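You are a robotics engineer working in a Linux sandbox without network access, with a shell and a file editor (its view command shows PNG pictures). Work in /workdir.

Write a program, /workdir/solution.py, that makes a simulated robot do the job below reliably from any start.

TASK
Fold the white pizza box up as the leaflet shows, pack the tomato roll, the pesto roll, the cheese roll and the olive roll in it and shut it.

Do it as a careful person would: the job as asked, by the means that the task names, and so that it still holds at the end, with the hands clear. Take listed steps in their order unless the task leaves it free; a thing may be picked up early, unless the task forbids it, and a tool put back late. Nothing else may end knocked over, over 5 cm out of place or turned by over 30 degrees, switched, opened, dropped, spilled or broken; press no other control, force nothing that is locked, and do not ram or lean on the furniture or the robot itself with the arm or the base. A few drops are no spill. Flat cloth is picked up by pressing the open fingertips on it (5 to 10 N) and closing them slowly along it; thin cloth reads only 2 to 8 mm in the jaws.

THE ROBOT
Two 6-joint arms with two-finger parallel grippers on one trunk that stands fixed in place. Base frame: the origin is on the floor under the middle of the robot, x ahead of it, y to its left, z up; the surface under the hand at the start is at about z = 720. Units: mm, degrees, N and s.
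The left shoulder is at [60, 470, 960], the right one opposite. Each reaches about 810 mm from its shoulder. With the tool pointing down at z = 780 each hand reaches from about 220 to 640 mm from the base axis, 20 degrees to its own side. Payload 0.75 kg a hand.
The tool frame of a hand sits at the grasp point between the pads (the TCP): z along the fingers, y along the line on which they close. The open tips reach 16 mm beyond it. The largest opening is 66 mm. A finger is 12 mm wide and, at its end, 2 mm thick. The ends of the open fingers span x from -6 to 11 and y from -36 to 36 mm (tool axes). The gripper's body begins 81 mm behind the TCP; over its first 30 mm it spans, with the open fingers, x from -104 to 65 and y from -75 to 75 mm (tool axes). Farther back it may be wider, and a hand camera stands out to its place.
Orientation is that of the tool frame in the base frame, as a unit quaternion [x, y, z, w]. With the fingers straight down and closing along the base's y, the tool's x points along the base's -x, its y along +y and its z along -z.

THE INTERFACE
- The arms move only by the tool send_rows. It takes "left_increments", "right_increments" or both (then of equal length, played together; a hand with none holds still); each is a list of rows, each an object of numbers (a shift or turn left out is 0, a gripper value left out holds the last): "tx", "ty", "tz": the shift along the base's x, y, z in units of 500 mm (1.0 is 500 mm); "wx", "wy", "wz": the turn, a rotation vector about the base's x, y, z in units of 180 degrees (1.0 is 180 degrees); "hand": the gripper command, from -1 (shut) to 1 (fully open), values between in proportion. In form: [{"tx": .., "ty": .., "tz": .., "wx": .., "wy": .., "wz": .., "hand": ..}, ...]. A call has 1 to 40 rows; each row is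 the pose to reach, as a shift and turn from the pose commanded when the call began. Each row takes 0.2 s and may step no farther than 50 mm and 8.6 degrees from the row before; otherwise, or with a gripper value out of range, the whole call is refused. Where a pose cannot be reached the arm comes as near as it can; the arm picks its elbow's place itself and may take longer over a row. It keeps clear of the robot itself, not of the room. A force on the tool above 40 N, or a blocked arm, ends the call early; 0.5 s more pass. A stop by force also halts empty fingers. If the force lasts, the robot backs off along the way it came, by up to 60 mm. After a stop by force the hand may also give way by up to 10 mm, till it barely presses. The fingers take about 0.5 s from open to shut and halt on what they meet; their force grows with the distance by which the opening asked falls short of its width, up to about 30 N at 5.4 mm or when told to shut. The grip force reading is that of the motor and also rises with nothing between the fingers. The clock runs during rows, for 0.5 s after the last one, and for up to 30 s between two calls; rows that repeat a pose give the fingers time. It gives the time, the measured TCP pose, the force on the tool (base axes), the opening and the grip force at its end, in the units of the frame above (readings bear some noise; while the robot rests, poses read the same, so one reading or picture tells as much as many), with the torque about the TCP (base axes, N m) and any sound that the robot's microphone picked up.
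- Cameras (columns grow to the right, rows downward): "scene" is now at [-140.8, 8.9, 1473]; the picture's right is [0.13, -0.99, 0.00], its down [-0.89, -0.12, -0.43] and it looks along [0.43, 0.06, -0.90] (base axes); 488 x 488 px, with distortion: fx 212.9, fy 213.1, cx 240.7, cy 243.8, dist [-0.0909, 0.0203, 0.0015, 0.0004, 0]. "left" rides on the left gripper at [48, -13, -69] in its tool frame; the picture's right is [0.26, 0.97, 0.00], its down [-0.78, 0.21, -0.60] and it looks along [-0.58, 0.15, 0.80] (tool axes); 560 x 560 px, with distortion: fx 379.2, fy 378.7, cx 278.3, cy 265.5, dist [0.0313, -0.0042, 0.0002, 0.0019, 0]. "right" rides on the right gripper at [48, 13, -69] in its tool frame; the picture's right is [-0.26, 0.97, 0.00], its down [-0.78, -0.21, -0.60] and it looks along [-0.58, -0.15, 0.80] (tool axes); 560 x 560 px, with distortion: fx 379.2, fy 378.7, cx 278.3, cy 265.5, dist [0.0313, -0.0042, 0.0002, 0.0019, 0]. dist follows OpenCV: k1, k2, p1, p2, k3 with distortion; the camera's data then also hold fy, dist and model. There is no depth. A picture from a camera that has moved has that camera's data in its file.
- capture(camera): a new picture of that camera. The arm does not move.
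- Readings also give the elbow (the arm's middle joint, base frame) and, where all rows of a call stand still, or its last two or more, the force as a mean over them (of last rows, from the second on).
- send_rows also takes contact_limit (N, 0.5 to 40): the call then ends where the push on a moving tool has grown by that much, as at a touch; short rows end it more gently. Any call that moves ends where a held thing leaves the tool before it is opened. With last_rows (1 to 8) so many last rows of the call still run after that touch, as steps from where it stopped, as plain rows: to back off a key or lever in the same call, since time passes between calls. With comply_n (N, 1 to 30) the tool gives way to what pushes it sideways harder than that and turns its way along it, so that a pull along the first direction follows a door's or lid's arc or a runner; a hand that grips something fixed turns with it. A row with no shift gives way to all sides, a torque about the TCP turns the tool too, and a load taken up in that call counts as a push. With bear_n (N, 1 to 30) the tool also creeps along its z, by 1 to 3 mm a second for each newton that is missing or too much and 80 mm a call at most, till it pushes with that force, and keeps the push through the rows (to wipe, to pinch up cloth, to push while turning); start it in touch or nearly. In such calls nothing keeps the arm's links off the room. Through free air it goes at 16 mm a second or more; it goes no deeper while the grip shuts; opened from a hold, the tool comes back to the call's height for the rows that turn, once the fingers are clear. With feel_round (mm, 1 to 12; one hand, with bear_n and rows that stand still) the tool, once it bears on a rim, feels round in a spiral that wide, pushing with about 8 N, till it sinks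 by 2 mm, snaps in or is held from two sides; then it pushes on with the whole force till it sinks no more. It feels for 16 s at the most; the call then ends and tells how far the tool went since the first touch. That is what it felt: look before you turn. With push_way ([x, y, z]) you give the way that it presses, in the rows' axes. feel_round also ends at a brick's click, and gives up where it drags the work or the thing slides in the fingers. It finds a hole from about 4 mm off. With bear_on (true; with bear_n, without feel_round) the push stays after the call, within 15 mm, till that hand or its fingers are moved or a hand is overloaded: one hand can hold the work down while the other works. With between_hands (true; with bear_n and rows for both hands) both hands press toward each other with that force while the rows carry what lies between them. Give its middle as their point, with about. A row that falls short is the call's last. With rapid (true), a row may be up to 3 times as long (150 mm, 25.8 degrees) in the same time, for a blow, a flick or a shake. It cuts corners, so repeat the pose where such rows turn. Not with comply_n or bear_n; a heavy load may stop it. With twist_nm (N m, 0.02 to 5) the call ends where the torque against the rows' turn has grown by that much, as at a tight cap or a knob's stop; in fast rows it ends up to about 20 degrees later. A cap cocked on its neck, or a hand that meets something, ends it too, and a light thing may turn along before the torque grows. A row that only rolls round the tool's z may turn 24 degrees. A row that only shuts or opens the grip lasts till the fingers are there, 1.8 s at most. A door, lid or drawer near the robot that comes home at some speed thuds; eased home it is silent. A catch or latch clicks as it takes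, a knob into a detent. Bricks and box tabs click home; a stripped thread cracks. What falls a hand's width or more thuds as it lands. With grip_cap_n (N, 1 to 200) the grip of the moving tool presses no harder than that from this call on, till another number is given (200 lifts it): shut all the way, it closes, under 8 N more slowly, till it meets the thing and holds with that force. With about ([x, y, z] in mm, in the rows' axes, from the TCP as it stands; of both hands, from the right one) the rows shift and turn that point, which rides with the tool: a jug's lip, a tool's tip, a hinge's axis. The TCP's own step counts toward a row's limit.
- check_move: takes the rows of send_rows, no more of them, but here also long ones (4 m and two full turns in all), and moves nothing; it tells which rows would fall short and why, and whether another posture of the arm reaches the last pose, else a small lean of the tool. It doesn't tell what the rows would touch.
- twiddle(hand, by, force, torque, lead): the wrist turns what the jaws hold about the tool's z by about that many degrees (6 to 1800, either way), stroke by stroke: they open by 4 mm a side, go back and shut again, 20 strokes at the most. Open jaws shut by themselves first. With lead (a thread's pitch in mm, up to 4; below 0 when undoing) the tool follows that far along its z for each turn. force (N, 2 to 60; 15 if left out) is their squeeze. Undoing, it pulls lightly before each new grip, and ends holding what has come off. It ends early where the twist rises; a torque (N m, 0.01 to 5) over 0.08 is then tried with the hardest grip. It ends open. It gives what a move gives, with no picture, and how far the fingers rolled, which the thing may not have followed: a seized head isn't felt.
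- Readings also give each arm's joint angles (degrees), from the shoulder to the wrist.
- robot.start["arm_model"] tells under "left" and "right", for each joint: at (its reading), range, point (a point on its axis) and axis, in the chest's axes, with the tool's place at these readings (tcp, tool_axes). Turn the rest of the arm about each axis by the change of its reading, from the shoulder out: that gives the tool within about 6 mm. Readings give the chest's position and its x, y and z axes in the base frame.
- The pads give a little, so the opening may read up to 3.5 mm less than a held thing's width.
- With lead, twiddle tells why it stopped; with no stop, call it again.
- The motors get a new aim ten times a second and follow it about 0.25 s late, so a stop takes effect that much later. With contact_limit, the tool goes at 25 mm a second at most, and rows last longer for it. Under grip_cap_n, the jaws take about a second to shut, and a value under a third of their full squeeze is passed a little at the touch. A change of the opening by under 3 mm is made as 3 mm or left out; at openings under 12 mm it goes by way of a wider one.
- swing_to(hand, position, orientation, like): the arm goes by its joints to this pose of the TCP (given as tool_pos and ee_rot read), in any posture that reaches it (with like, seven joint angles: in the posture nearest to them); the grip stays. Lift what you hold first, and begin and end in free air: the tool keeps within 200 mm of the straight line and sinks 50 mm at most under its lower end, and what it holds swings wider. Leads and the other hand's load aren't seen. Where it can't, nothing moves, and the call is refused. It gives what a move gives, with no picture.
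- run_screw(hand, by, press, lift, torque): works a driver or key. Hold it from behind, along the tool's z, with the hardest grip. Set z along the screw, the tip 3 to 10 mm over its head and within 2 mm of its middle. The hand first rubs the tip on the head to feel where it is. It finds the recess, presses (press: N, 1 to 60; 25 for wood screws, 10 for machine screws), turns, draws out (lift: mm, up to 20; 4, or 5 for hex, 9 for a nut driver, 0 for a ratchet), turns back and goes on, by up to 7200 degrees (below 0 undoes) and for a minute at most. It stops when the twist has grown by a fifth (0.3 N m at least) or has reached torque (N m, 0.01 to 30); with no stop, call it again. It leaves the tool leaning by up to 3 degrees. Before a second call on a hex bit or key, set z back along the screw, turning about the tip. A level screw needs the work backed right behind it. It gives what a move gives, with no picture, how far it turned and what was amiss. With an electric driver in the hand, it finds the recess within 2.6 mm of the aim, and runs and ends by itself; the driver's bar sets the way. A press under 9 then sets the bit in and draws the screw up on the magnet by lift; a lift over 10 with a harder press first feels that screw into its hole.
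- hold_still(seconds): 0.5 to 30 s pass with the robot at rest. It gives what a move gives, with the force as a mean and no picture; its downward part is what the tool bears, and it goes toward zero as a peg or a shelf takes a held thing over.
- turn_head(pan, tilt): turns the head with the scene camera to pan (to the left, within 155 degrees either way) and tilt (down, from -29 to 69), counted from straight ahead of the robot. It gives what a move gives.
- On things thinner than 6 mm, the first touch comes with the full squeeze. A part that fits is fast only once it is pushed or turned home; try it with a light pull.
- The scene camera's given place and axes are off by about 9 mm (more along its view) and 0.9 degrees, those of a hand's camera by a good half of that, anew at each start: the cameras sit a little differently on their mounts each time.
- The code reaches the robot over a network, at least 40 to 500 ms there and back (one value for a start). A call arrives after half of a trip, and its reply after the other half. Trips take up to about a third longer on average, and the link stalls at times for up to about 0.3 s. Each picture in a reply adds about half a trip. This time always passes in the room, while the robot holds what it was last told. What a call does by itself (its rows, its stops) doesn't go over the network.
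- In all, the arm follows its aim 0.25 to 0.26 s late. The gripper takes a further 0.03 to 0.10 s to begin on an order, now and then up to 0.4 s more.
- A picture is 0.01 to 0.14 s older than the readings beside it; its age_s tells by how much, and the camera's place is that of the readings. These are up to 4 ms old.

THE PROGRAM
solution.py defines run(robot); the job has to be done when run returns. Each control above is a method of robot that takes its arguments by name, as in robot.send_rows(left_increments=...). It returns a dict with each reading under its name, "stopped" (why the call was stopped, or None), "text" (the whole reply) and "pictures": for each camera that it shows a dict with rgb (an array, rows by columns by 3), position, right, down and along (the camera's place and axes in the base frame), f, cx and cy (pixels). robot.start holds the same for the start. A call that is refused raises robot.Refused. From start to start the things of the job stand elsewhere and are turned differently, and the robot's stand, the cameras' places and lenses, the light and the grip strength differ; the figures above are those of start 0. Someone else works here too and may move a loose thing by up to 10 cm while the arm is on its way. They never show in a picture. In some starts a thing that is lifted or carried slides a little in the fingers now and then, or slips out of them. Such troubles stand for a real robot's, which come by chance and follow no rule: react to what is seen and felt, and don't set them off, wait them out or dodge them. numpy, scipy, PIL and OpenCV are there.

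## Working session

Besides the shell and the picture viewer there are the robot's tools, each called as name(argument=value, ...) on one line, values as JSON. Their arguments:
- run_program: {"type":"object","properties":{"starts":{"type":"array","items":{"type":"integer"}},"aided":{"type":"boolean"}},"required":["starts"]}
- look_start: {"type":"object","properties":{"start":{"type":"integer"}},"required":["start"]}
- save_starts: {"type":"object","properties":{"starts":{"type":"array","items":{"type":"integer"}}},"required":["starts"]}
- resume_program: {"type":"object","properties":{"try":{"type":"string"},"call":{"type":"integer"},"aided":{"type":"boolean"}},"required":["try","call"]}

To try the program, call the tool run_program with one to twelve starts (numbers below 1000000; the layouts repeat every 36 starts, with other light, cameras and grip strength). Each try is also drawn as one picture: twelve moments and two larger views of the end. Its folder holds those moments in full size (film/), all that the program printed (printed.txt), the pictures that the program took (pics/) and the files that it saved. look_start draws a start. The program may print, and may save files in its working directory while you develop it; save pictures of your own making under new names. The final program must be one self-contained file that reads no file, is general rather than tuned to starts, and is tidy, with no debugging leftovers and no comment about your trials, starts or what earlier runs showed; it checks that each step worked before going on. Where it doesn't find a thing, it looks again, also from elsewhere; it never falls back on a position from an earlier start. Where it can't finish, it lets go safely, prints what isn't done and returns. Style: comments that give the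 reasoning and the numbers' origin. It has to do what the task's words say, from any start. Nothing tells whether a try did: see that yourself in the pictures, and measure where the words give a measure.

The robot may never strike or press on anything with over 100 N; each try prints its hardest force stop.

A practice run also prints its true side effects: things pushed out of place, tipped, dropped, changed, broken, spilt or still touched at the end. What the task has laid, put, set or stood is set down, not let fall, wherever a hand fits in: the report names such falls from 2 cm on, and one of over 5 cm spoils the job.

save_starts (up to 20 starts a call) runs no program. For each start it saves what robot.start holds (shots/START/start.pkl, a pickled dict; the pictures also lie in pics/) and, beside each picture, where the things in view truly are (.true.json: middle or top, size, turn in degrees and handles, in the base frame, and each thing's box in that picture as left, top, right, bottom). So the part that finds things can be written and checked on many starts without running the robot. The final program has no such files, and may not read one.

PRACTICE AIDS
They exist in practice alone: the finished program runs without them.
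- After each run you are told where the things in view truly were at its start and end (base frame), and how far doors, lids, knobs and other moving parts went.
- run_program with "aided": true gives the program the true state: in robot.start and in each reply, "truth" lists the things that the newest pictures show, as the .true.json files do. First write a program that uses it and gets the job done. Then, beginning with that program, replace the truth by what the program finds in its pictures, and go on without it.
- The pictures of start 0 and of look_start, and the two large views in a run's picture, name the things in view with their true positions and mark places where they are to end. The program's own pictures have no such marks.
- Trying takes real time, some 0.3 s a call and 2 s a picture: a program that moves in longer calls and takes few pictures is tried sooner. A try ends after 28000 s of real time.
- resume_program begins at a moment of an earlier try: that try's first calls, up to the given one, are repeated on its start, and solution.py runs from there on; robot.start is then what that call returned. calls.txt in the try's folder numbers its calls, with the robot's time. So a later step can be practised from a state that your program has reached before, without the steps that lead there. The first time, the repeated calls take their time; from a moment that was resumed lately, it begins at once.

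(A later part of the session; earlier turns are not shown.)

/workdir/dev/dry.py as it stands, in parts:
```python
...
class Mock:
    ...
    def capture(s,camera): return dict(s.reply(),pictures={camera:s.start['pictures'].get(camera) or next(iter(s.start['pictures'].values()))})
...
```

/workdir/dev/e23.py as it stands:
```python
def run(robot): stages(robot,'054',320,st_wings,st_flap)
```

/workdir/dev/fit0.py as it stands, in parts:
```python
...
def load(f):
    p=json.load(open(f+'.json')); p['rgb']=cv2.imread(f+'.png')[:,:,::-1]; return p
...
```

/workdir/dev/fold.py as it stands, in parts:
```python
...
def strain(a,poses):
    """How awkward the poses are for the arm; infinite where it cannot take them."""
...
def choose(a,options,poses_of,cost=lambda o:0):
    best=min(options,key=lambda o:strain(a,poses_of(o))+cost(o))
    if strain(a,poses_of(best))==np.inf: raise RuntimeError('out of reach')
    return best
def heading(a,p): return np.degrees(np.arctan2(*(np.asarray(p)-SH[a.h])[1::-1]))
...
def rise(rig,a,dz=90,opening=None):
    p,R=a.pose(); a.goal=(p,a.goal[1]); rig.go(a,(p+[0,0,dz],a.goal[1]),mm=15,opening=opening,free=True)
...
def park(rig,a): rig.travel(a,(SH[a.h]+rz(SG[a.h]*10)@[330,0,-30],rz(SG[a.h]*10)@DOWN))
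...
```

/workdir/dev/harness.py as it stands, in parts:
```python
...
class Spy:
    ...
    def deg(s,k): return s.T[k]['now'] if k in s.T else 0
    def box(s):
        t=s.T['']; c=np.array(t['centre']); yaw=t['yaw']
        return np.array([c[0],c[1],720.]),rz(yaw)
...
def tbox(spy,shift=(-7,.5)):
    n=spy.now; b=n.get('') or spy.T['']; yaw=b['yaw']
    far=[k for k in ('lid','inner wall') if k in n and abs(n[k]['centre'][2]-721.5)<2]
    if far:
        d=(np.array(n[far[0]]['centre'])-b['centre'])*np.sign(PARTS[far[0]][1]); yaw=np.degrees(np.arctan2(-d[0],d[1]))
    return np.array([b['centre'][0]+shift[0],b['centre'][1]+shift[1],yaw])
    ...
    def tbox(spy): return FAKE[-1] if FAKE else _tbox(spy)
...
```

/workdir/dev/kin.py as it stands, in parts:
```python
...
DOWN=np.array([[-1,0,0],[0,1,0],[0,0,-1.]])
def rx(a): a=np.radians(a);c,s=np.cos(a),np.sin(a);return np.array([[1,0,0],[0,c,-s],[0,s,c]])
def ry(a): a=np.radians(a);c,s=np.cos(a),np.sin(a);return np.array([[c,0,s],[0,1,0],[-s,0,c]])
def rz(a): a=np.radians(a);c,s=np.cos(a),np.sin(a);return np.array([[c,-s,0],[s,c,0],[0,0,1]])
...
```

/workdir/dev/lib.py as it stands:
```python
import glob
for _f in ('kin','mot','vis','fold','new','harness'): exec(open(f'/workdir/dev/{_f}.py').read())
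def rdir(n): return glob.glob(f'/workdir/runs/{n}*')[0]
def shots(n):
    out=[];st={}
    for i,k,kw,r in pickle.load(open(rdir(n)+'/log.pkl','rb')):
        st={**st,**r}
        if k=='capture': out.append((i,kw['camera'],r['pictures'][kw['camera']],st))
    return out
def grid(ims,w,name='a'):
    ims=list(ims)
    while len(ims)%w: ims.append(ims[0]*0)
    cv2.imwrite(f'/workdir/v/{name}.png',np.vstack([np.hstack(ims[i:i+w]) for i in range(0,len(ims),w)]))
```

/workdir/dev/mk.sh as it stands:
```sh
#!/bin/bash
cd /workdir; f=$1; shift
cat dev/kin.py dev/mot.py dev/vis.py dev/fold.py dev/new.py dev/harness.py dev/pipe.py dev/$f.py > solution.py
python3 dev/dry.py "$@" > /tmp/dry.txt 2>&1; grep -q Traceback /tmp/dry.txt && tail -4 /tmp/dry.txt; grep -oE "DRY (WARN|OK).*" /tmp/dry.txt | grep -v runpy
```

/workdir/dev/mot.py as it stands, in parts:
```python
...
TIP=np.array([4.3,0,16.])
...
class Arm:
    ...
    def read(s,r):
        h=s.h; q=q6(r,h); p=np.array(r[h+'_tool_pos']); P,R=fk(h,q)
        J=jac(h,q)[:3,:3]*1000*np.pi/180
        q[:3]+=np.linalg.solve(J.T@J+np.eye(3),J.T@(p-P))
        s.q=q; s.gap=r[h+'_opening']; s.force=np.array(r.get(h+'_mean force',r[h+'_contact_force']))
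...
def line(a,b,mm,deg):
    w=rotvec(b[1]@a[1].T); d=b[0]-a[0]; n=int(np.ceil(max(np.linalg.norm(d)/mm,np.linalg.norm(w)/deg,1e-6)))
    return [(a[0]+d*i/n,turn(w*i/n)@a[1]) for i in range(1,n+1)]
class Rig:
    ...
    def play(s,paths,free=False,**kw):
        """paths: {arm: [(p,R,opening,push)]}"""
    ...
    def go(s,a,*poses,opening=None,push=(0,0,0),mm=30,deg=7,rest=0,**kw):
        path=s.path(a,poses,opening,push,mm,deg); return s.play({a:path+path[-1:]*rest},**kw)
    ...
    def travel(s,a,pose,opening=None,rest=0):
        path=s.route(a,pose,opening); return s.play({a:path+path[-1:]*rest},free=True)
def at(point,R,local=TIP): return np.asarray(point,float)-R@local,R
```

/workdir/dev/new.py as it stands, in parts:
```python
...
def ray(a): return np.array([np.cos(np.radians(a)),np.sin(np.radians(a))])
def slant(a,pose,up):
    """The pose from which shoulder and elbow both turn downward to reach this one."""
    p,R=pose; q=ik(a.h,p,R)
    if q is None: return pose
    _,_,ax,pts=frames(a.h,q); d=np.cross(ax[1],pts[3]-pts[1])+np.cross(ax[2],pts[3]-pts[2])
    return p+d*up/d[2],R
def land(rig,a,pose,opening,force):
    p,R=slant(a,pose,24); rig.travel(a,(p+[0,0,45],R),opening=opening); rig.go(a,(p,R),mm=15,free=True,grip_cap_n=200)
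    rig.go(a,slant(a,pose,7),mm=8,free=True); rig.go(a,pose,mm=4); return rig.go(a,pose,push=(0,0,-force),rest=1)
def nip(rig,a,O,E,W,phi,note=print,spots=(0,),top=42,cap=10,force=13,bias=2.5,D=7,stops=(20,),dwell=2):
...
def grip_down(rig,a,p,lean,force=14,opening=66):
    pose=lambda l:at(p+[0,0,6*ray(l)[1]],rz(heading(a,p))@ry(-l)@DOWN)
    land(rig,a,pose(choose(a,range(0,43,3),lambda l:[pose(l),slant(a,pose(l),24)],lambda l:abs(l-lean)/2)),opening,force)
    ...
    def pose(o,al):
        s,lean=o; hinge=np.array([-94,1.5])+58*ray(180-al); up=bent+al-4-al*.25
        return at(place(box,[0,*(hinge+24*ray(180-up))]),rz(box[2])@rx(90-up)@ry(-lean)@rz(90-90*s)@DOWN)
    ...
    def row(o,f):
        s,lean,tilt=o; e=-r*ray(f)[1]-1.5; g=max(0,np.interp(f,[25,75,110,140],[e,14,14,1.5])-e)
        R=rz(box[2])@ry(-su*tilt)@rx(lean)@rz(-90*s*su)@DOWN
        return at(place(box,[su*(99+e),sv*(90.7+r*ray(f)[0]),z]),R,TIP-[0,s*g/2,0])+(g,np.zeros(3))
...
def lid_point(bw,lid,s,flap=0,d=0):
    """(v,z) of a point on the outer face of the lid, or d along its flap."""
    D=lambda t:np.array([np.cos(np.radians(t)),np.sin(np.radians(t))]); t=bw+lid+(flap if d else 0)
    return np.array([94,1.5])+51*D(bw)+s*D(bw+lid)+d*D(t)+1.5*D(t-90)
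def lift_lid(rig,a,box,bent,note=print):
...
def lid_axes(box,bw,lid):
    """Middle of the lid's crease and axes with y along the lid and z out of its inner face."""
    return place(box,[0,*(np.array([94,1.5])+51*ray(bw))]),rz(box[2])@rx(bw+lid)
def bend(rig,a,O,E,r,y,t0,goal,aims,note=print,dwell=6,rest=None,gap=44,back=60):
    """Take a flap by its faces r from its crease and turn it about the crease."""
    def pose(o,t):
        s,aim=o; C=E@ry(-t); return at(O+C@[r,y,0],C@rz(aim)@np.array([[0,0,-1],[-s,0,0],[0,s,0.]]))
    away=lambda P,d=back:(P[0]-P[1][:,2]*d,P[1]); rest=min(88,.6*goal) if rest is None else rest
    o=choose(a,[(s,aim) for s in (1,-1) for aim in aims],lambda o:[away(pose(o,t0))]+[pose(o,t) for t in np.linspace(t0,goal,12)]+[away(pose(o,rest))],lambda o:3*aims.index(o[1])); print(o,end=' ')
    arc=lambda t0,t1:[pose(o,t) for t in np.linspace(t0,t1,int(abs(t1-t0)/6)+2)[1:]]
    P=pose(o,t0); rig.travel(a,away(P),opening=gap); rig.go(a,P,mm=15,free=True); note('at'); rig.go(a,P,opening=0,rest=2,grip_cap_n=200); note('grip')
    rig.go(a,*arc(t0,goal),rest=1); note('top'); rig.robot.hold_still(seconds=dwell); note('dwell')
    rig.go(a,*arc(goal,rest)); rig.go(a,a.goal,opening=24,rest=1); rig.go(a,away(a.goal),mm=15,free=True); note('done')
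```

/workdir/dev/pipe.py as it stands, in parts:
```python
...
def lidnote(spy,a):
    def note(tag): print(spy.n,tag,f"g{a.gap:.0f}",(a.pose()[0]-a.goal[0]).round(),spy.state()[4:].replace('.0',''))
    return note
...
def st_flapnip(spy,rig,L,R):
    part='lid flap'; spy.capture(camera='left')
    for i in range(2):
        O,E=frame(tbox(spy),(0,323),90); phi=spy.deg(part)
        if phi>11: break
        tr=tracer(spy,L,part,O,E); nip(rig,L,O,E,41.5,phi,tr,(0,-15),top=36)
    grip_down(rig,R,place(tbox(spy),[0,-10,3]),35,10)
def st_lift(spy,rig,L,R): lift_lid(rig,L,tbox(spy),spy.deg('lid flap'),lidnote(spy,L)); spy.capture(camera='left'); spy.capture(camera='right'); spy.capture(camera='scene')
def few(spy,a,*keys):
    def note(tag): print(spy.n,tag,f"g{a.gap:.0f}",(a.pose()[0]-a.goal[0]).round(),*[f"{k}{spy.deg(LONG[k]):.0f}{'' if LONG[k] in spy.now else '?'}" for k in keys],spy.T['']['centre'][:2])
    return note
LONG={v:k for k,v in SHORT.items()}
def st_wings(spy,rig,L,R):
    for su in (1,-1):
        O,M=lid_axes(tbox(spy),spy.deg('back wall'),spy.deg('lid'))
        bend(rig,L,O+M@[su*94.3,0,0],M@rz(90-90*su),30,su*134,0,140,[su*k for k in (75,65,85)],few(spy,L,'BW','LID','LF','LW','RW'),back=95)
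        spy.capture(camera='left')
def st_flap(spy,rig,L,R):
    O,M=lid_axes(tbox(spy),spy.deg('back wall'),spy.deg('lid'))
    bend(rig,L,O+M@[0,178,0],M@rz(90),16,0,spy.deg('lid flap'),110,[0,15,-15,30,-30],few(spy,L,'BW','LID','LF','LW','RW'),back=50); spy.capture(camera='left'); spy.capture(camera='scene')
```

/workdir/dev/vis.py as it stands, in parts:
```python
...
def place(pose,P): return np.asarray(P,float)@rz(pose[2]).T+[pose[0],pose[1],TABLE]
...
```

resume_program(try="054_start35", call=320, aided=true)

```text
start 35: the program ran to its end; ended at 805 s after 29 calls; force stops 0; side effects: pizza box is still touched; picture: runs/055_start35/film.png
truly, at the start (base frame, mm): white pizza box middle [417.0, 109.0, 721.0], turned 4.0 degrees; tomato roll middle [300.0, -289.0, 742.0], turned 177.0 degrees; white pizza box inside top [417.0, 111.0, 723.0], turned 4.0 degrees; pesto roll middle [390.0, -294.0, 742.0], turned -103.0 degrees; cheese roll middle [306.0, -193.0, 742.0], turned -23.0 degrees; olive roll middle [396.0, -198.0, 742.0], turned 57.0 degrees; white pizza box left side middle [293.0, 100.0, 721.0], turned to 0.0 degrees (shut 90.0, open 0.0); white pizza box left front ear middle [302.0, -19.0, 721.0], turned to -0.0 degrees (shut 90.0, open 0.0); white pizza box front wall middle [426.0, -10.0, 721.0], turned to -0.0 degrees (shut 90.0, open 0.0); white pizza box wall top middle [428.0, -39.0, 721.0], turned to -0.0 degrees (shut 90.0, open 0.0); white pizza box inner wall middle [430.0, -67.0, 721.0], turned to -0.0 degrees (shut 90.0, open 0.0); white pizza box left back ear middle [284.0, 219.0, 721.0], turned to 0.0 degrees (shut 90.0, open 0.0); white pizza box back wall middle [409.0, 229.0, 721.0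], turned to -0.0 degrees (shut 90.0, open 0.0); serving board middle [348.0, -243.0, 726.0], turned 177.0 degrees; white pizza box right side middle [542.0, 119.0, 721.0], turned to 0.0 degrees (shut 90.0, open 0.0); white pizza box right front ear middle [550.0, -1.0, 721.0], turned to -0.0 degrees (shut 90.0, open 0.0)
truly, at the end (base frame, mm): white pizza box middle [424.0, 72.0, 721.0], turned 0.0 degrees; tomato roll middle [300.0, -289.0, 742.0], turned 177.0 degrees; white pizza box inside top [424.0, 74.0, 723.0], turned 0.0 degrees; pesto roll middle [390.0, -294.0, 742.0], turned -103.0 degrees; cheese roll middle [306.0, -193.0, 742.0], turned -23.0 degrees; olive roll middle [396.0, -198.0, 742.0], turned 57.0 degrees; white pizza box lid flap middle [425.0, 355.0, 868.0], turned to 63.0 degrees (shut 90.0, open 0.0); white pizza box wall top middle [424.0, -19.0, 773.0], turned to 87.2 degrees (shut 90.0, open 0.0); white pizza box left side middle [325.0, 73.0, 747.0], turned to 89.0 degrees (shut 90.0, open 0.0); white pizza box right side middle [524.0, 72.0, 747.0], turned to 89.0 degrees (shut 90.0, open 0.0); white pizza box left back ear middle [354.0, 163.0, 747.0], turned to 89.6 degrees (shut 90.0, open 0.0); white pizza box back wall middle [425.0, 188.0, 736.0], turned to 33.7 degrees (shut 90.0, open 0.0); white pizza box right back ear middle [496.0, 163.0, 747.0], turned to 89.6 degrees (shut 90.0, open 0.0); white pizza box lid middle [425.0, 283.0, 799.0], turned to -0.5 degrees (shut 90.0, open 0.0); white pizza box right lid wing middle [523.0, 275.0, 817.0], turned to 78.6 degrees (shut 90.0, open 0.0); white pizza box left lid wing middle [325.0, 276.0, 817.0], turned to 74.7 degrees (shut 90.0, open 0.0)
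truly, parts that move: white pizza box left side turns from 90 (shut) to 0 (open) degrees: 0 at the start, 0 to 89 on the way, 89 at the end; white pizza box left front ear turns from 90 (shut) to 0 (open) degrees: -0 at the start, -0 to -0 on the way, -0 at the end; white pizza box front wall turns from 90 (shut) to 0 (open) degrees: -0 at the start, -0 to 89.4 on the way, 89.4 at the end; white pizza box wall top turns from 90 (shut) to 0 (open) degrees: -0 at the start, -0 to 87.2 on the way, 87.2 at the end; white pizza box inner wall turns from 90 (shut) to 0 (open) degrees: -0 at the start, -0 to 92 on the way, 92 at the end; white pizza box left back ear turns from 90 (shut) to 0 (open) degrees: 0 at the start, 0 to 89.6 on the way, 89.6 at the end; white pizza box back wall turns from 90 (shut) to 0 (open) degrees: -0 at the start, -0 to 89.9 on the way, 33.7 at the end; white pizza box right side turns from 90 (shut) to 0 (open) degrees: 0 at the start, 0 to 89 on the way, 89 at the end
(1, 75) 323 at g44 [-0.  1.  0.] BW34 LID-1 LF20 LW0? RW0 [425.0, 72.0]
324 grip g2 [-0.  1.  0.] BW34 LID-1 LF20 LW0? RW0 [425.0, 72.0]
325 top g3 [ 3.  3. -1.] BW36 LID-6 LF-17 LW0? RW134 [425.0, 72.0]
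326 dwell g3 [ 3.  3. -1.] BW37 LID-7 LF-17 LW0? RW134 [425.0, 72.0]
329 done g24 [ 1.  0. -0.] BW36 LID-3 LF-3 LW0? RW79 [425.0, 72.0]
(-1, -85) 332 at g44 [-1. -2. -1.] BW36 LID-3? LF-3 LW0 RW79? [425.0, 72.0]
333 grip g2 [-1. -1. -2.] BW35 LID-3? LF-3 LW0 RW79? [425.0, 72.0]
334 top g4 [-4.  2. -4.] BW41 LID-15 LF-21 LW127 RW79? [424.0, 73.0]
335 dwell g4 [-4.  2. -4.] BW41 LID-15 LF-20 LW128 RW79? [424.0, 73.0]
338 done g24 [ 0. -0. -0.] BW36 LID-3? LF-3 LW75 RW79? [424.0, 72.0]
== st_wings box [424.0, 72.0, 721.0] y0 t0 IW92 FW89 WT87 LS89 RS89 LF-3 LBE90 BW36 RBE90 LW75 LID-3
checkpoint 339
(-1, 0) 341 at g44 [-0.  0.  0.] BW36 LID-3 LF-3 LW75? RW79 [424.0, 72.0]
342 grip g2 [-1.  0. -1.] BW36 LID-3 LF-2 LW75? RW79 [424.0, 72.0]
343 top g2 [0. 0. 1.] BW34 LID0 LF108 LW75 RW79 [424.0, 72.0]
344 dwell g2 [0. 0. 1.] BW34 LID0 LF108 LW75 RW79 [424.0, 72.0]
347 done g24 [0. 0. 0.] BW34 LID-0 LF63 LW75? RW79 [424.0, 72.0]
== st_flap box [424.0, 72.0, 721.0] y0 t0 LF63 IW92 FW89 WT87 LS89 RS89 LBE90 BW34 RBE90 RW79
checkpoint 349
```

```bash
cd /workdir; cat >> dev/new.py <<'E'
def roll_pose(p,yaw,lean):
    """Hand round a roll whose underside's middle is at p."""
    R=rz(yaw)@ry(-lean)@DOWN; z=3.5+6*ray(lean)[1]
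    return at(p+[0,0,12]+R[:,2]*(12-z)/ray(lean)[0],R)
def finger_points(P,gap):
    p,R=P; return np.array([p+R@[4.3+sx*(6+d*.07),s*(gap/2+k*(2+d*.26)),16-d] for d in range(0,80,8) for s in (1,-1) for sx in (1,-1) for k in (0,1)])
def pack(rig,a,src,box,uv,note=print):
    dst=place(box,[*uv,CARD])
    def room(P):
        X=(finger_points(P,62)-place(box,[0,0,0]))@rz(box[2]); X=X[X[:,2]<58]
        return min(97.5-abs(X[:,0]).max(),X[:,1].min()+85.6,89-X[:,1].max())
    dyaw,lean=choose(a,[(k,l) for k in range(-40,41,10) for l in range(0,36,5)],lambda o:[roll_pose(dst+[0,0,z],heading(a,dst)+o[0],o[1]) for z in (0,70)],lambda o:o[1]/3+abs(o[0])/10+5*max(0,10-room(roll_pose(dst,heading(a,dst)+o[0],o[1]))))
    put=roll_pose(dst+[0,0,1],heading(a,dst)+dyaw,lean); take=roll_pose(src,heading(a,src)+dyaw,lean); up=lambda P,z:(P[0]+[0,0,z],P[1]); print((dyaw,lean,round(room(put))),end=' ')
    rig.travel(a,up(take,65),opening=66); rig.go(a,up(take,24),mm=15,free=True,grip_cap_n=3.5); rig.go(a,take,mm=8,free=True); note('at')
    rig.go(a,take,opening=0,rest=6,grip_cap_n=3.5); note('grip'); rig.go(a,up(take,58),mm=15,free=True); note('lifted')
    rig.go(a,up(put,66),mm=25,free=True); rig.go(a,up(put,12),mm=15,free=True); rig.go(a,put,mm=4,rest=1); note('down')
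    rig.go(a,put,opening=62,rest=2); rig.go(a,up(put,70),mm=15,free=True); note('done')
def hold_top(rig,a,box,lean=35):
    land(rig,a,min((at(place(box,[0,-90.5,54]),rz(box[2])@rx(lean)@rz(k)@DOWN) for k in (90,-90)),key=lambda P:strain(a,[P,slant(a,P,24)])),40,8)
def shut(rig,L,R,box,bw,note=print):
    lid=lambda th,s:lid_point(min(th,90),max(th-90,0),s)
    W=[(None,lid(bw,166)+25*ray(bw-90)+[25,0],50,0),('under',lid(bw,166)+8*ray(bw-90),50,0)]
    W+=[(tag,lid(th,s),lean,g) for tag,th,s,lean,g in ((None,bw+8,166,50,0),(None,52,166,50,0),('t62',62,160,50,0),(None,72,150,50,0),(None,84,135,50,0),('t96',96,118,50,0),(None,108,95,50,20),('t120',120,72,48,40),(None,132,56,45,58),(None,144,50,42,62),('t155',155,50,38,62))]
    def brace(th):
        I=lid(th,50); w=np.array([95.5,35])-I; return None,I,np.degrees(np.arctan2(-w[1],w[0])),np.hypot(*w)
    def left(s,w): _,I,lean,g=w; return at(place(box,[0,*I]),rz(box[2])@rx(-lean)@rz(90-90*s)@DOWN,TIP-[0,s*g/2,0])
    s=choose(L,(1,-1),lambda s:[left(s,w) for w in W+[brace(180)]]); P=left(s,W[0]); rig.travel(L,(P[0]+rz(box[2])@[0,30,130],P[1]),opening=0); rig.go(L,(P[0]+rz(box[2])@[0,30,10],P[1]),P,mm=15,free=True,grip_cap_n=200); rows=[]
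    for w0,w1 in zip(W[:-1],W[1:]):
        sub=line(left(s,w0),left(s,w1),10,5); rows+=[q+(w0[3]+(w1[3]-w0[3])*(j+1)/len(sub),np.zeros(3)) for j,q in enumerate(sub)]
        if w1[0]: rig.play({L:rows}); rows=[]; note(w1[0])
    M=R.goal[1]; horn=lambda v,z:at(place(box,[0,v,z]),M)
    rig.go(R,horn(-92,64),horn(-125,80),mm=10); row=lambda th:left(s,brace(th))+(brace(th)[3],np.zeros(3))
    rig.play({L:[row(th) for th in (157,159,161,161)]}); note('t161')
    def flap(th,f,z):
        A,B=(lid_point(90,th-90,178,f,d) for d in (1,40)); return A[0]+(B[0]-A[0])*(z-A[1])/(B[1]-A[1])
    rig.go(R,horn(flap(161,101,82),82),mm=5,rest=1); note('horn')
    for way in (((163,76),(165,70),(167,65)),((169,63),(171,63))):
        rig.play({L:[row(th) for th,z in way],R:[horn(flap(th,99,z),z)+(R.open,np.zeros(3)) for th,z in way]}); note(f't{way[-1][0]}')
    rig.go(R,horn(-110,70),mm=8); rig.play({L:[row(th) for th in (173,175,177,179,180)]}); note('t180')
    rig.go(R,horn(-110,85),horn(-72,75),mm=12); rig.go(R,horn(-72,55),mm=4); rig.go(R,horn(-72,54),push=(0,0,-8),rest=2); note('press')
    rig.robot.hold_still(seconds=10); note('dwell'); rise(rig,L,70); note('left off'); rise(rig,R,70); note('free'); rig.robot.hold_still(seconds=10); note('later')
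E
cat >> dev/pipe.py <<'E'
ROLLS=('tomato roll','pesto roll','cheese roll','olive roll')
def st_pack(spy,rig,L,R):
    park(rig,L); p,M=R.goal; rig.go(R,(p+[0,-60,0],M),push=R.push,mm=10,rest=1); rise(rig,R,90); spy.capture(camera='scene'); b=tbox(spy); print(b)
    for name,uv in zip(ROLLS,((40,38),(-40,38),(40,-32),(-40,-32))):
        def note(tag): print(f"{tag} g{R.gap:.0f} S{spy.last['right_grasp_force']:.1f}",(R.pose()[0]-R.goal[0]).round() if tag in('at','down') else '',spy.T[name]['centre'] if tag=='done' else '',end='\n' if tag=='done' else ' ')
        pack(rig,R,np.array(spy.T[name]['centre'])+[-7,.5,-10],b,uv,note)
    spy.capture(camera='right')
def st_shut(spy,rig,L,R):
    b=tbox(spy); hold_top(rig,R,b); shut(rig,L,R,b,spy.deg('back wall'),few(spy,L,'BW','LID','LF','LW','RW')); park(rig,L); park(rig,R); spy.capture(camera='scene')
E
echo "def run(robot): stages(robot,'055',349,st_pack,st_shut)" > dev/e23.py; dev/mk.sh e23 055 349
```

```text
  File "/workdir/solution.py", line 321, in choose
    if strain(a,poses_of(best))==np.inf: raise RuntimeError('out of reach')
                                         ^^^^^^^^^^^^^^^^^^^^^^^^^^^^^^^^^^
RuntimeError: out of reach
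DRY OK',m.n,'calls',round(m.t),'s')
```

```bash
cd /workdir; sed -i "s/park(rig,L); p,M=R.goal; rig.go(R,(p+\[0,-60,0\],M)/park(rig,L); p,M=R.goal; fake(tbox(spy)+[0,-60,0]); rig.go(R,(p+[0,-60,0],M)/" dev/pipe.py; echo "def fake(b):
    if os.getcwd()=='/tmp/dry': FAKE.append(b)" >> dev/harness.py; dev/mk.sh e23 055 349; grep -E "^\(|line" /tmp/dry.txt | cut -c1-100
```

```text
DRY WARN call 6 right {'jump'} [ 41.   3. 150.  10.  -4.  -5.]
DRY WARN call 9 right {'jump'} [ 41.  -6. 146. -12.   5.  16.]
DRY OK 74 calls 130 s
(0, 25, 24)    DRY WARN call 6 right {'jump'} [ 41.   3. 150.  10.  -4.  -5.]
(-10, 15, 10) at g66 S0.2 [ 8. 15. 33.]  grip g0 S0.2   lifted g0 S0.2   down g0 S0.2 [ 8. 20. 28.] 
(0, 10, 11) at g66 S0.2 [ 6. 14. 32.]  grip g0 S0.2   lifted g0 S0.2   down g0 S0.2 [11. 18. 28.]  d
(0, 0, 15) at g66 S0.2 [ 5. 14. 29.]  grip g0 S0.2   lifted g0 S0.2   down g0 S0.2 [ 7. 20. 28.]  do
```

```bash
cd /workdir; python3 - <<'E'
s=open('dev/new.py').read()
s=s.replace("take=roll_pose(src,heading(a,src)+dyaw,lean); up=lambda P,z:(P[0]+[0,0,z],P[1]); print(","up=lambda P,z:(P[0]+[0,0,z],P[1]); taking=lambda k:roll_pose(src,heading(a,src)+k,lean)\n    take=taking(choose(a,range(-70,71,10),lambda k:[taking(k)]+line(up(taking(k),58),up(put,66),40,15),lambda k:abs(k)/10)); print(")
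open('dev/new.py','w').write(s)
E
dev/mk.sh e23 055 349
```

```text
DRY OK 74 calls 130 s
```

resume_program(try="055_start35", call=349, aided=true)

```text
start 35: the program ran to its end; ended at 975 s after 75 calls; force stops 2, the hardest at 40 N; side effects: none; picture: runs/056_start35/film.png
truly, at the start (base frame, mm): white pizza box middle [417.0, 109.0, 721.0], turned 4.0 degrees; tomato roll middle [300.0, -289.0, 742.0], turned 177.0 degrees; white pizza box inside top [417.0, 111.0, 723.0], turned 4.0 degrees; pesto roll middle [390.0, -294.0, 742.0], turned -103.0 degrees; cheese roll middle [306.0, -193.0, 742.0], turned -23.0 degrees; olive roll middle [396.0, -198.0, 742.0], turned 57.0 degrees; white pizza box left side middle [293.0, 100.0, 721.0], turned to 0.0 degrees (shut 90.0, open 0.0); white pizza box left front ear middle [302.0, -19.0, 721.0], turned to -0.0 degrees (shut 90.0, open 0.0); white pizza box front wall middle [426.0, -10.0, 721.0], turned to -0.0 degrees (shut 90.0, open 0.0); white pizza box wall top middle [428.0, -39.0, 721.0], turned to -0.0 degrees (shut 90.0, open 0.0); white pizza box inner wall middle [430.0, -67.0, 721.0], turned to -0.0 degrees (shut 90.0, open 0.0); white pizza box left back ear middle [284.0, 219.0, 721.0], turned to 0.0 degrees (shut 90.0, open 0.0); white pizza box back wall middle [409.0, 229.0, 721.0], turned to -0.0 degrees (shut 90.0, open 0.0); serving board middle [348.0, -243.0, 726.0], turned 177.0 degrees; white pizza box right side middle [542.0, 119.0, 721.0], turned to 0.0 degrees (shut 90.0, open 0.0); white pizza box right front ear middle [550.0, -1.0, 721.0], turned to -0.0 degrees (shut 90.0, open 0.0)
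truly, at the end (base frame, mm): white pizza box middle [433.0, -25.0, 721.0], turned -1.0 degrees; tomato roll middle [472.0, 17.0, 733.0], turned 123.0 degrees; white pizza box inside top [434.0, -24.0, 723.0], turned -1.0 degrees; pesto roll middle [393.0, 19.0, 733.0], turned -141.0 degrees; cheese roll middle [475.0, -53.0, 733.0], turned -84.0 degrees; olive roll middle [393.0, -56.0, 733.0], turned 73.0 degrees; white pizza box lid flap middle [436.0, 176.0, 931.0], turned to 63.2 degrees (shut 90.0, open 0.0); serving board middle [348.0, -243.0, 726.0], turned 177.0 degrees; white pizza box lid middle [436.0, 147.0, 835.0], turned to 19.3 degrees (shut 90.0, open 0.0); white pizza box left lid wing middle [336.0, 133.0, 847.0], turned to 73.8 degrees (shut 90.0, open 0.0); white pizza box right lid wing middle [535.0, 130.0, 847.0], turned to 76.9 degrees (shut 90.0, open 0.0); teal gym shorts middle [659.0, -324.0, 754.0], its own corners (two of the hem, then the upper outer ends) [[613.0, -314.0, 721.0], [622.0, -443.0, 721.0], [726.0, -443.0, 725.0], [752.0, -294.0, 722.0]], the middle of its top edge [679.0, -400.0, 721.0], 18% lying open; white pizza box wall top middle [432.0, -116.0, 773.0], turned to 87.1 degrees (shut 90.0, open 0.0); white pizza box inner wall middle [432.0, -113.0, 748.0], turned to 92.0 degrees (shut 90.0, open 0.0); white pizza box right front ear middle [502.0, -117.0, 748.0], turned to 89.6 degrees (shut 90.0, open 0.0); white pizza box back wall middle [435.0, 87.0, 739.0], turned to 43.0 degrees (shut 90.0, open 0.0)
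truly, parts that move: white pizza box left side turns from 90 (shut) to 0 (open) degrees: 0 at the start, 0 to 89.1 on the way, 89 at the end; white pizza box left front ear turns from 90 (shut) to 0 (open) degrees: -0 at the start, -0 to -0 on the way, -0 at the end; white pizza box front wall turns from 90 (shut) to 0 (open) degrees: -0 at the start, -0 to 90.5 on the way, 89.4 at the end; white pizza box wall top turns from 90 (shut) to 0 (open) degrees: -0 at the start, -0 to 87.3 on the way, 87.1 at the end; white pizza box inner wall turns from 90 (shut) to 0 (open) degrees: -0 at the start, -0 to 92 on the way, 92 at the end; white pizza box left back ear turns from 90 (shut) to 0 (open) degrees: 0 at the start, 0 to 103.6 on the way, 93.3 at the end; white pizza box back wall turns from 90 (shut) to 0 (open) degrees: -0 at the start, -0 to 91 on the way, 43 at the end; white pizza box right side turns from 90 (shut) to 0 (open) degrees: 0 at the start, 0 to 89.1 on the way, 89 at the end
[412.   18.5  -1. ]
(0, 25, 25) at g66 S0.1 [ 1.  0. -1.]  grip g47 S2.0   lifted g46 S2.4   down g46 S2.0 [-0.  2.  2.]  done g62 S0.1  [459.0, 59.0, 733.0]
(-10, 15, 10) at g66 S0.1 [-2. -3. -2.]  grip g47 S2.2   lifted g47 S2.3   down g47 S2.2 [-1.  3.  2.]  done g62 S0.1  [379.0, 62.0, 733.0]
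(0, 10, 12) at g66 S0.0 [-3. -3. -2.]  grip g47 S2.7   lifted g47 S1.9   down g47 S2.1 [1. 2. 1.]  done g62 S0.1  [460.0, -10.0, 733.0]
(0, 0, 14) at g66 S0.0 [-1. -3. -2.]  grip g48 S2.0   lifted g46 S2.6   down g46 S1.9 [1. 0. 0.]  done g62 S0.1  [379.0, -12.0, 733.0]
== st_pack box [419.0, 18.0, 721.0] y-1 t0 WT87 LS89 IW92 FW89 LF63 LBE90 RFE90 RS89 BW33 RBE90
checkpoint 394
402 under g0 [-2.  0.  1.] BW33? LID-2 LF63 LW74 RW78 [419.0, 18.0]
403 t62 g0 [-1.  1.  0.] BW33? LID2 LF63 LW74 RW78 [419.0, 18.0]
404 t96 g0 [ 1.  2. -0.] BW33? LID6 LF63 LW74 RW78 [419.0, 18.0]
405 t120 g40 [2. 1. 3.] BW90 LID27 LF63? LW74 RW78 [419.0, 18.0]
STOPPED stopped in row 6 (left hand): the force on the tool passed its limit at 40 
407 t155 g62 [1. 1. 0.] BW91 LID40 LF63? LW74 RW78 [426.0, 14.0]
409 t161 g61 [13. -3. 25.] BW91 LID40 LF63 LW74? RW78 [429.0, 6.0]
410 horn g61 [13. -3. 25.] BW91 LID40 LF63 LW74? RW77 [429.0, 6.0]
411 t167 g60 [14. -5. 29.] BW91 LID40 LF63 LW74? RW77 [431.0, 1.0]
412 t171 g59 [15. -6. 31.] BW91 LID40 LF63 LW74? RW77? [432.0, -2.0]
STOPPED stopped in row 4 (left hand): the force on the tool passed its limit at 40 
414 t180 g56 [0. 0. 0.] BW91 LID40 LF63 LW74? RW77 [433.0, -5.0]
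417 press g56 [1. 1. 1.] BW91 LID38 LF84? LW74? RW77 [434.0, -6.0]
418 dwell g56 [1. 1. 1.] BW91 LID38 LF84? LW74? RW77 [434.0, -6.0]
419 left off g56 [-1.  4. -4.] BW91? LID27 LF63 LW74 RW77 [433.0, -25.0]
420 free g56 [-1.  4. -4.] BW76 LID27 LF63 LW74 RW77 [433.0, -25.0]
421 later g56 [-1.  4. -4.] BW76 LID27 LF63 LW74 RW77 [433.0, -25.0]
== st_shut box [433.0, -25.0, 721.0] y-1 t0 LF63 LID19 LW74 RW77 WT87 FW89 IW92 RFE90
checkpoint 424
```

```bash
cd /workdir; sed -i "s/30,su\*134,0,140,\[su\*k for k in (75,65,85)\]/33,su*140,0,160,[su*k for k in (62,56,68)]/; s/spy.deg('lid flap'),110,/spy.deg('lid flap'),130,/" dev/pipe.py; echo "def run(robot): stages(robot,'054',320,st_wings,st_flap)" > dev/e23.py; dev/mk.sh e23 054 320; grep -o "^(.*) " /tmp/dry.txt | cut -c1-12
```

```text
  File "/workdir/solution.py", line 321, in choose
    if strain(a,poses_of(best))==np.inf: raise RuntimeError('out of reach')
                                         ^^^^^^^^^^^^^^^^^^^^^^^^^^^^^^^^^^
RuntimeError: out of reach
DRY OK',m.n,'calls',round(m.t),'s')
```

resume_program(try="054_start35", call=320, aided=true)

```text
start 35: the program crashed; ended at 723 s after 0 calls; force stops 0; side effects: pizza box is still touched; picture: runs/057_start35/film.png
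truly, at the start (base frame, mm): white pizza box middle [417.0, 109.0, 721.0], turned 4.0 degrees; tomato roll middle [300.0, -289.0, 742.0], turned 177.0 degrees; white pizza box inside top [417.0, 111.0, 723.0], turned 4.0 degrees; pesto roll middle [390.0, -294.0, 742.0], turned -103.0 degrees; cheese roll middle [306.0, -193.0, 742.0], turned -23.0 degrees; olive roll middle [396.0, -198.0, 742.0], turned 57.0 degrees; white pizza box left side middle [293.0, 100.0, 721.0], turned to 0.0 degrees (shut 90.0, open 0.0); white pizza box left front ear middle [302.0, -19.0, 721.0], turned to -0.0 degrees (shut 90.0, open 0.0); white pizza box front wall middle [426.0, -10.0, 721.0], turned to -0.0 degrees (shut 90.0, open 0.0); white pizza box wall top middle [428.0, -39.0, 721.0], turned to -0.0 degrees (shut 90.0, open 0.0); white pizza box inner wall middle [430.0, -67.0, 721.0], turned to -0.0 degrees (shut 90.0, open 0.0); white pizza box left back ear middle [284.0, 219.0, 721.0], turned to 0.0 degrees (shut 90.0, open 0.0); white pizza box back wall middle [409.0, 229.0, 721.0], turned to -0.0 degrees (shut 90.0, open 0.0); serving board middle [348.0, -243.0, 726.0], turned 177.0 degrees; white pizza box right side middle [542.0, 119.0, 721.0], turned to 0.0 degrees (shut 90.0, open 0.0); white pizza box right front ear middle [550.0, -1.0, 721.0], turned to -0.0 degrees (shut 90.0, open 0.0)
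truly, at the end (base frame, mm): white pizza box middle [425.0, 72.0, 721.0], turned 0.0 degrees; tomato roll middle [300.0, -289.0, 742.0], turned 177.0 degrees; white pizza box inside top [425.0, 74.0, 723.0], turned 0.0 degrees; pesto roll middle [390.0, -294.0, 742.0], turned -103.0 degrees; cheese roll middle [306.0, -193.0, 742.0], turned -23.0 degrees; olive roll middle [396.0, -198.0, 742.0], turned 57.0 degrees; white pizza box inner wall middle [425.0, -15.0, 748.0], turned to 92.0 degrees (shut 90.0, open 0.0); white pizza box wall top middle [425.0, -19.0, 773.0], turned to 87.2 degrees (shut 90.0, open 0.0); white pizza box left side middle [326.0, 72.0, 747.0], turned to 89.0 degrees (shut 90.0, open 0.0); white pizza box right side middle [525.0, 72.0, 747.0], turned to 89.0 degrees (shut 90.0, open 0.0); white pizza box lid flap middle [426.0, 370.0, 865.0], turned to 19.5 degrees (shut 90.0, open 0.0); white pizza box right front ear middle [495.0, -19.0, 748.0], turned to 89.6 degrees (shut 90.0, open 0.0); white pizza box left back ear middle [355.0, 163.0, 747.0], turned to 89.6 degrees (shut 90.0, open 0.0); white pizza box back wall middle [425.0, 188.0, 736.0], turned to 34.4 degrees (shut 90.0, open 0.0); white pizza box right back ear middle [496.0, 163.0, 747.0], turned to 89.6 degrees (shut 90.0, open 0.0); white pizza box lid middle [426.0, 283.0, 800.0], turned to -0.9 degrees (shut 90.0, open 0.0)
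truly, parts that move: white pizza box left side turns from 90 (shut) to 0 (open) degrees: 0 at the start, 0 to 89 on the way, 89 at the end; white pizza box left front ear turns from 90 (shut) to 0 (open) degrees: -0 at the start, -0 to -0 on the way, -0 at the end; white pizza box front wall turns from 90 (shut) to 0 (open) degrees: -0 at the start, -0 to -0 on the way, -0 at the end; white pizza box wall top turns from 90 (shut) to 0 (open) degrees: -0 at the start, -0 to 87.2 on the way, 87.2 at the end; white pizza box inner wall turns from 90 (shut) to 0 (open) degrees: -0 at the start, -0 to 92 on the way, 92 at the end; white pizza box left back ear turns from 90 (shut) to 0 (open) degrees: 0 at the start, 0 to 89.6 on the way, 89.6 at the end; white pizza box back wall turns from 90 (shut) to 0 (open) degrees: -0 at the start, -0 to 34.4 on the way, 34.4 at the end; white pizza box right side turns from 90 (shut) to 0 (open) degrees: 0 at the start, 0 to 89 on the way, 89 at the end
Traceback (most recent call last):
  File "solution.py", line 749, in run
    def run(robot): stages(robot,'054',320,st_wings,st_flap)
                    ~~~~~~^^^^^^^^^^^^^^^^^^^^^^^^^^^^^^^^^^
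  File "solution.py", line 677, in stages
    for f in steps: f(spy,rig,L,R); print('==',f.__name__,spy.state()); checkpoint(b,rig)
                    ~^^^^^^^^^^^^^
  File "solution.py", line 735, in st_wings
    bend(rig,L,O+M@[su*94.3,0,0],M@rz(90-90*su),33,su*140,0,160,[su*k for k in (62,56,68)],few(spy,L,'BW','LID','LF','LW','RW'),back=95)
    ~~~~^^^^^^^^^^^^^^^^^^^^^^^^^^^^^^^^^^^^^^^^^^^^^^^^^^^^^^^^^^^^^^^^^^^^^^^^^^^^^^^^^^^^^^^^^^^^^^^^^^^^^^^^^^^^^^^^^^^^^^^^^^^^^^^^
  File "solution.py", line 524, in bend
    o=choose(a,[(s,aim) for s in (1,-1) for aim in aims],lambda o:[away(pose(o,t0))]+[pose(o,t) for t in np.linspace(t0,goal,12)]+[away(pose(o,rest))],lambda o:3*aims.index(o[1])); print(o,end=' ')
  File "solution.py", line 321, in choose
    if strain(a,poses_of(best))==np.inf: raise RuntimeError('out of reach')
                                         ^^^^^^^^^^^^^^^^^^^^^^^^^^^^^^^^^^
RuntimeError: out of reach
```

```bash
cd /workdir; python3 - <<'E'
s=open('dev/new.py').read()
s=s.replace("def bend(rig,a,O,E,r,y,t0,goal,aims,note=print,dwell=6,rest=None,gap=44,back=60):","def bend(rig,a,O,E,r,y,t0,goal,aims,note=print,dwell=6,rest=None,gap=44,back=60,way=None):")
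s=s.replace("away=lambda P,d=back:(P[0]-P[1][:,2]*d,P[1]);","away=lambda P:(P[0]+back*(-P[1][:,2] if way is None else way),P[1]);")
open('dev/new.py','w').write(s)
E
cat > dev/b2.py <<'E'
exec(open('/workdir/dev/lib.py').read())
A,_=pickle.load(open(rdir('054')+'/ck_320.pkl','rb')); arms={}
for h in A: arms[h]=Arm.__new__(Arm); arms[h].__dict__=A[h]
L,R=arms['left'],arms['right']; L.other=R; R.other=L
for su in (1,-1):
  for y in (72,10):
    for x in (380,400,420,450,480):
        O,M=lid_axes(np.array([x,y,0]),34,0); O=O+M@[su*94.3,0,0]; E=M@rz(90-90*su); out=[]
        for aim in (56,62,68):
          for s in (1,-1):
            def pose(t): C=E@ry(-t); return at(O+C@[33,su*140,0],C@rz(su*aim)@np.array([[0,0,-1],[-s,0,0],[0,s,0.]]))
            P=pose(0); out.append(strain(L,[(P[0]+M[:,1]*70,P[1])]+[pose(t) for t in np.linspace(0,160,12)]))
        print(su,x,y,np.round(out))
E
python3 dev/b2.py
```

```text
1 380 72 [14. inf 13. inf 13. inf]
1 400 72 [inf inf 14. inf 13. inf]
1 420 72 [inf inf inf inf 14. inf]
1 450 72 [inf inf inf inf inf inf]
1 480 72 [inf inf inf inf inf inf]
1 380 10 [15. inf 14. inf 13. inf]
1 400 10 [inf inf 15. inf 14. inf]
1 420 10 [inf inf inf inf 15. inf]
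1 450 10 [inf inf inf inf inf inf]
1 480 10 [inf inf inf inf inf inf]
-1 380 72 [inf inf inf inf inf inf]
-1 400 72 [inf inf inf inf inf inf]
-1 420 72 [inf inf inf 57. inf 36.]
-1 450 72 [inf 29. inf  9. inf  7.]
-1 480 72 [inf 10. inf  8. inf  7.]
-1 380 10 [inf inf inf inf inf inf]
-1 400 10 [inf inf inf inf inf inf]
-1 420 10 [inf inf inf 62. inf 41.]
-1 450 10 [inf 34. inf 13. inf  8.]
-1 480 10 [inf 17. inf 10. inf  8.]
```

```bash
cd /workdir; python3 - <<'E'
s=open('dev/pipe.py').read()
a=s.index('def st_wings'); b=s.index('def st_flap(')
s=s[:a]+'''def slide(spy,rig,a,x=None,y=None):
    b=tbox(spy); d=np.array([0 if x is None else x-b[0],0 if y is None else y-b[1],0]); p,M=a.goal; fake(b+d); rig.go(a,(p+d,M),push=a.push,mm=10,rest=1); spy.capture(camera='scene')
def st_wings(spy,rig,L,R):
    for su,x in ((1,388),(-1,455)):
        slide(spy,rig,R,x); O,M=lid_axes(tbox(spy),spy.deg('back wall'),spy.deg('lid'))
        bend(rig,L,O+M@[su*94.3,0,0],M@rz(90-90*su),33,su*140,0,160,[su*k for k in (62,56,68)],few(spy,L,'BW','LID','LF','LW','RW'),back=75,way=M[:,1])
        spy.capture(camera='left')
    slide(spy,rig,R,420)
'''+s[b:]
open('dev/pipe.py','w').write(s)
E
dev/mk.sh e23 054 320; grep -o "^(.*) " /tmp/dry.txt | cut -c1-12
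```

```text
DRY OK 35 calls 62 s
(1, 62) 
(-1, -62) 
(-1, 15) 
```

resume_program(try="054_start35", call=320, aided=true)

```text
start 35: the program ran to its end; ended at 814 s after 35 calls; force stops 0; side effects: pizza box is still touched; pizza box inner is still touched; picture: runs/058_start35/film.png
truly, at the start (base frame, mm): white pizza box middle [417.0, 109.0, 721.0], turned 4.0 degrees; tomato roll middle [300.0, -289.0, 742.0], turned 177.0 degrees; white pizza box inside top [417.0, 111.0, 723.0], turned 4.0 degrees; pesto roll middle [390.0, -294.0, 742.0], turned -103.0 degrees; cheese roll middle [306.0, -193.0, 742.0], turned -23.0 degrees; olive roll middle [396.0, -198.0, 742.0], turned 57.0 degrees; white pizza box left side middle [293.0, 100.0, 721.0], turned to 0.0 degrees (shut 90.0, open 0.0); white pizza box left front ear middle [302.0, -19.0, 721.0], turned to -0.0 degrees (shut 90.0, open 0.0); white pizza box front wall middle [426.0, -10.0, 721.0], turned to -0.0 degrees (shut 90.0, open 0.0); white pizza box wall top middle [428.0, -39.0, 721.0], turned to -0.0 degrees (shut 90.0, open 0.0); white pizza box inner wall middle [430.0, -67.0, 721.0], turned to -0.0 degrees (shut 90.0, open 0.0); white pizza box left back ear middle [284.0, 219.0, 721.0], turned to 0.0 degrees (shut 90.0, open 0.0); white pizza box back wall middle [409.0, 229.0, 721.0], turned to -0.0 degrees (shut 90.0, open 0.0); serving board middle [348.0, -243.0, 726.0], turned 177.0 degrees; white pizza box right side middle [542.0, 119.0, 721.0], turned to 0.0 degrees (shut 90.0, open 0.0); white pizza box right front ear middle [550.0, -1.0, 721.0], turned to -0.0 degrees (shut 90.0, open 0.0)
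truly, at the end (base frame, mm): white pizza box middle [440.0, 71.0, 721.0], turned 1.0 degrees; tomato roll middle [300.0, -289.0, 742.0], turned 177.0 degrees; white pizza box inside top [440.0, 73.0, 723.0], turned 1.0 degrees; pesto roll middle [390.0, -294.0, 742.0], turned -103.0 degrees; cheese roll middle [306.0, -193.0, 742.0], turned -23.0 degrees; olive roll middle [396.0, -198.0, 742.0], turned 57.0 degrees; white pizza box lid flap middle [437.0, 356.0, 859.0], turned to 75.7 degrees (shut 90.0, open 0.0); white pizza box wall top middle [441.0, -20.0, 773.0], turned to 87.2 degrees (shut 90.0, open 0.0); white pizza box left side middle [341.0, 70.0, 747.0], turned to 89.0 degrees (shut 90.0, open 0.0); white pizza box right side middle [539.0, 72.0, 747.0], turned to 89.0 degrees (shut 90.0, open 0.0); white pizza box left back ear middle [368.0, 161.0, 747.0], turned to 89.6 degrees (shut 90.0, open 0.0); white pizza box back wall middle [439.0, 187.0, 735.0], turned to 31.5 degrees (shut 90.0, open 0.0); white pizza box right back ear middle [510.0, 163.0, 747.0], turned to 89.6 degrees (shut 90.0, open 0.0); white pizza box lid middle [438.0, 285.0, 794.0], turned to -0.8 degrees (shut 90.0, open 0.0); white pizza box left lid wing middle [342.0, 277.0, 813.0], turned to 86.7 degrees (shut 90.0, open 0.0); white pizza box right lid wing middle [534.0, 279.0, 813.0], turned to 86.3 degrees (shut 90.0, open 0.0)
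truly, parts that move: white pizza box left side turns from 90 (shut) to 0 (open) degrees: 0 at the start, 0 to 89 on the way, 89 at the end; white pizza box left front ear turns from 90 (shut) to 0 (open) degrees: -0 at the start, -0 to -0 on the way, -0 at the end; white pizza box front wall turns from 90 (shut) to 0 (open) degrees: -0 at the start, -0 to -0 on the way, -0 at the end; white pizza box wall top turns from 90 (shut) to 0 (open) degrees: -0 at the start, -0 to 87.2 on the way, 87.2 at the end; white pizza box inner wall turns from 90 (shut) to 0 (open) degrees: -0 at the start, -0 to 92 on the way, 92 at the end; white pizza box left back ear turns from 90 (shut) to 0 (open) degrees: 0 at the start, 0 to 89.6 on the way, 89.6 at the end; white pizza box back wall turns from 90 (shut) to 0 (open) degrees: -0 at the start, -0 to 34.6 on the way, 31.5 at the end; white pizza box right side turns from 90 (shut) to 0 (open) degrees: 0 at the start, 0 to 89 on the way, 89 at the end
(1, 68) 325 at g44 [-0.  0. -1.] BW34 LID-2? LF20 LW0? RW0 [411.0, 64.0]
326 grip g2 [-1.  1. -5.] BW32 LID-2? LF19 LW0? RW-1 [410.0, 64.0]
327 top g5 [ 0.  3. -4.] BW35 LID-8 LF-20 LW0? RW146 [409.0, 65.0]
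328 dwell g5 [ 0.  3. -4.] BW35 LID-8 LF-20 LW0? RW146 [409.0, 65.0]
331 done g24 [ 1.  1. -1.] BW33 LID-1? LF2 LW0? RW86 [409.0, 65.0]
(-1, -68) 336 at g44 [-1.  0.  0.] BW29 LID-2 LF2 LW0 RW86 [442.0, 77.0]
337 grip g2 [-1. -0. -0.] BW32 LID-2 LF2 LW0 RW86 [442.0, 77.0]
338 top g4 [-2.  1. -1.] BW33 LID-6 LF-18 LW148 RW86 [445.0, 76.0]
339 dwell g4 [-2.  1. -1.] BW33 LID-6 LF-17 LW148 RW86 [445.0, 76.0]
342 done g24 [ 1. -0.  0.] BW34 LID-3 LF1 LW87 RW86 [445.0, 76.0]
== st_wings box [441.0, 71.0, 721.0] y1 t0 WT87 LS89 LF1 RS89 LBE90 BW33 RBE90 LW87 LID-2 RW86
checkpoint 345
(-1, 15) 347 at g44 [-1. -1. -1.] BW33 LID-2 LF1 LW87 RW86 [440.0, 71.0]
348 grip g2 [-0. -1. -1.] BW33 LID-2 LF1 LW87 RW86 [440.0, 71.0]
349 top g2 [0. 1. 1.] BW31 LID0 LF128 LW87 RW86 [440.0, 71.0]
350 dwell g2 [0. 1. 1.] BW31 LID0 LF129 LW87 RW86 [440.0, 71.0]
353 done g24 [1. 1. 0.] BW32 LID-1 LF76 LW87 RW86 [440.0, 71.0]
== st_flap box [440.0, 71.0, 721.0] y1 t0 LF76 WT87 LS89 RS89 LBE90 BW32 RBE90 LID-1 LW87 RW86
checkpoint 355
```

```bash
cd /workdir; cat >> dev/new.py <<'E'
def take_front(rig,a,box,spots):
    """Pinch the double front wall, in a way that can carry the box to all these spots."""
    pose=lambda b,o:at(place(b,[0,-90.5,34]),rz(b[2])@ry(-o[1])@rz(90-90*o[0])@DOWN)
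    o=choose(a,[(s,l) for s in (1,-1) for l in (0,10,20,30)],lambda o:[pose(b,o) for b in [box]+spots],lambda o:o[1]/5); p,R=pose(box,o)
    rig.travel(a,(p+[0,0,70],R),opening=44); rig.go(a,(p,R),mm=15,free=True,grip_cap_n=200); rig.go(a,(p,R),opening=0,rest=2)
    a.wall=o
def carry(rig,a,b):
    o=a.wall; rig.go(a,at(place(b,[0,-90.5,33.5]),rz(b[2])@ry(-o[1])@rz(90-90*o[0])@DOWN),mm=12,deg=4,rest=1)
def let_go(rig,a,gap=30): rig.go(a,a.goal,opening=gap,rest=1); rise(rig,a,70)
E
python3 - <<'E'
s=open('dev/pipe.py').read()
s=s.replace("    grip_down(rig,R,place(tbox(spy),[0,-10,3]),35,10)\n","    take_front(rig,R,tbox(spy),[np.array([x,20,0]) for x in (385,460)]); slide(spy,rig,R,420,40)\n")
a=s.index('def slide'); b=s.index('def st_wings')
s=s[:a]+'''def slide(spy,rig,a,x,y=20):
    b=np.array([x,y,0.]); fake(b); carry(rig,a,b); spy.capture(camera='scene'); print('slid',tbox(spy))
'''+s[b:]
s=s.replace("((1,388),(-1,455))","((1,385),(-1,460))").replace("33,su*140,0,160,[su*k for k in (62,56,68)]","33,su*140,0,164,[su*k for k in (60,65)]").replace("slide(spy,rig,R,420)\n","slide(spy,rig,R,420,12)\n")
s=s.replace("p,M=R.goal; fake(tbox(spy)+[0,-60,0]); rig.go(R,(p+[0,-60,0],M),push=R.push,mm=10,rest=1); rise(rig,R,90);","let_go(rig,R);")
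s=s.replace("nip(rig,L,O,E,41.5,phi,tr,","nip(rig,L,O,E,41.5,phi,lambda t:t=='done' and tr(t),")
s=s.replace("lift_lid(rig,L,tbox(spy),spy.deg('lid flap'),lidnote(spy,L)); spy.capture(camera='left'); spy.capture(camera='right'); spy.capture(camera='scene')","lift_lid(rig,L,tbox(spy),spy.deg('lid flap'),quiet)")
s=s.replace("few(spy,L,'BW','LID','LF','LW','RW'),back","only(few(spy,L,'BW','LID','LF','LW','RW'),'dwell','done'),back")
s+="def only(note,*tags): return lambda t:t in tags and note(t)\n"
open('dev/pipe.py','w').write(s)
E
echo "def run(robot): stages(robot,'053',289,st_flapnip,st_lift,st_wings,st_flap,st_pack,st_shut)" > dev/e23.py; dev/mk.sh e23 053 289; grep -o "^(.*) " /tmp/dry.txt | cut -c1-12
```

```text
  File "/workdir/solution.py", line 321, in choose
    if strain(a,poses_of(best))==np.inf: raise RuntimeError('out of reach')
                                         ^^^^^^^^^^^^^^^^^^^^^^^^^^^^^^^^^^
RuntimeError: out of reach
DRY OK',m.n,'calls',round(m.t),'s')
```

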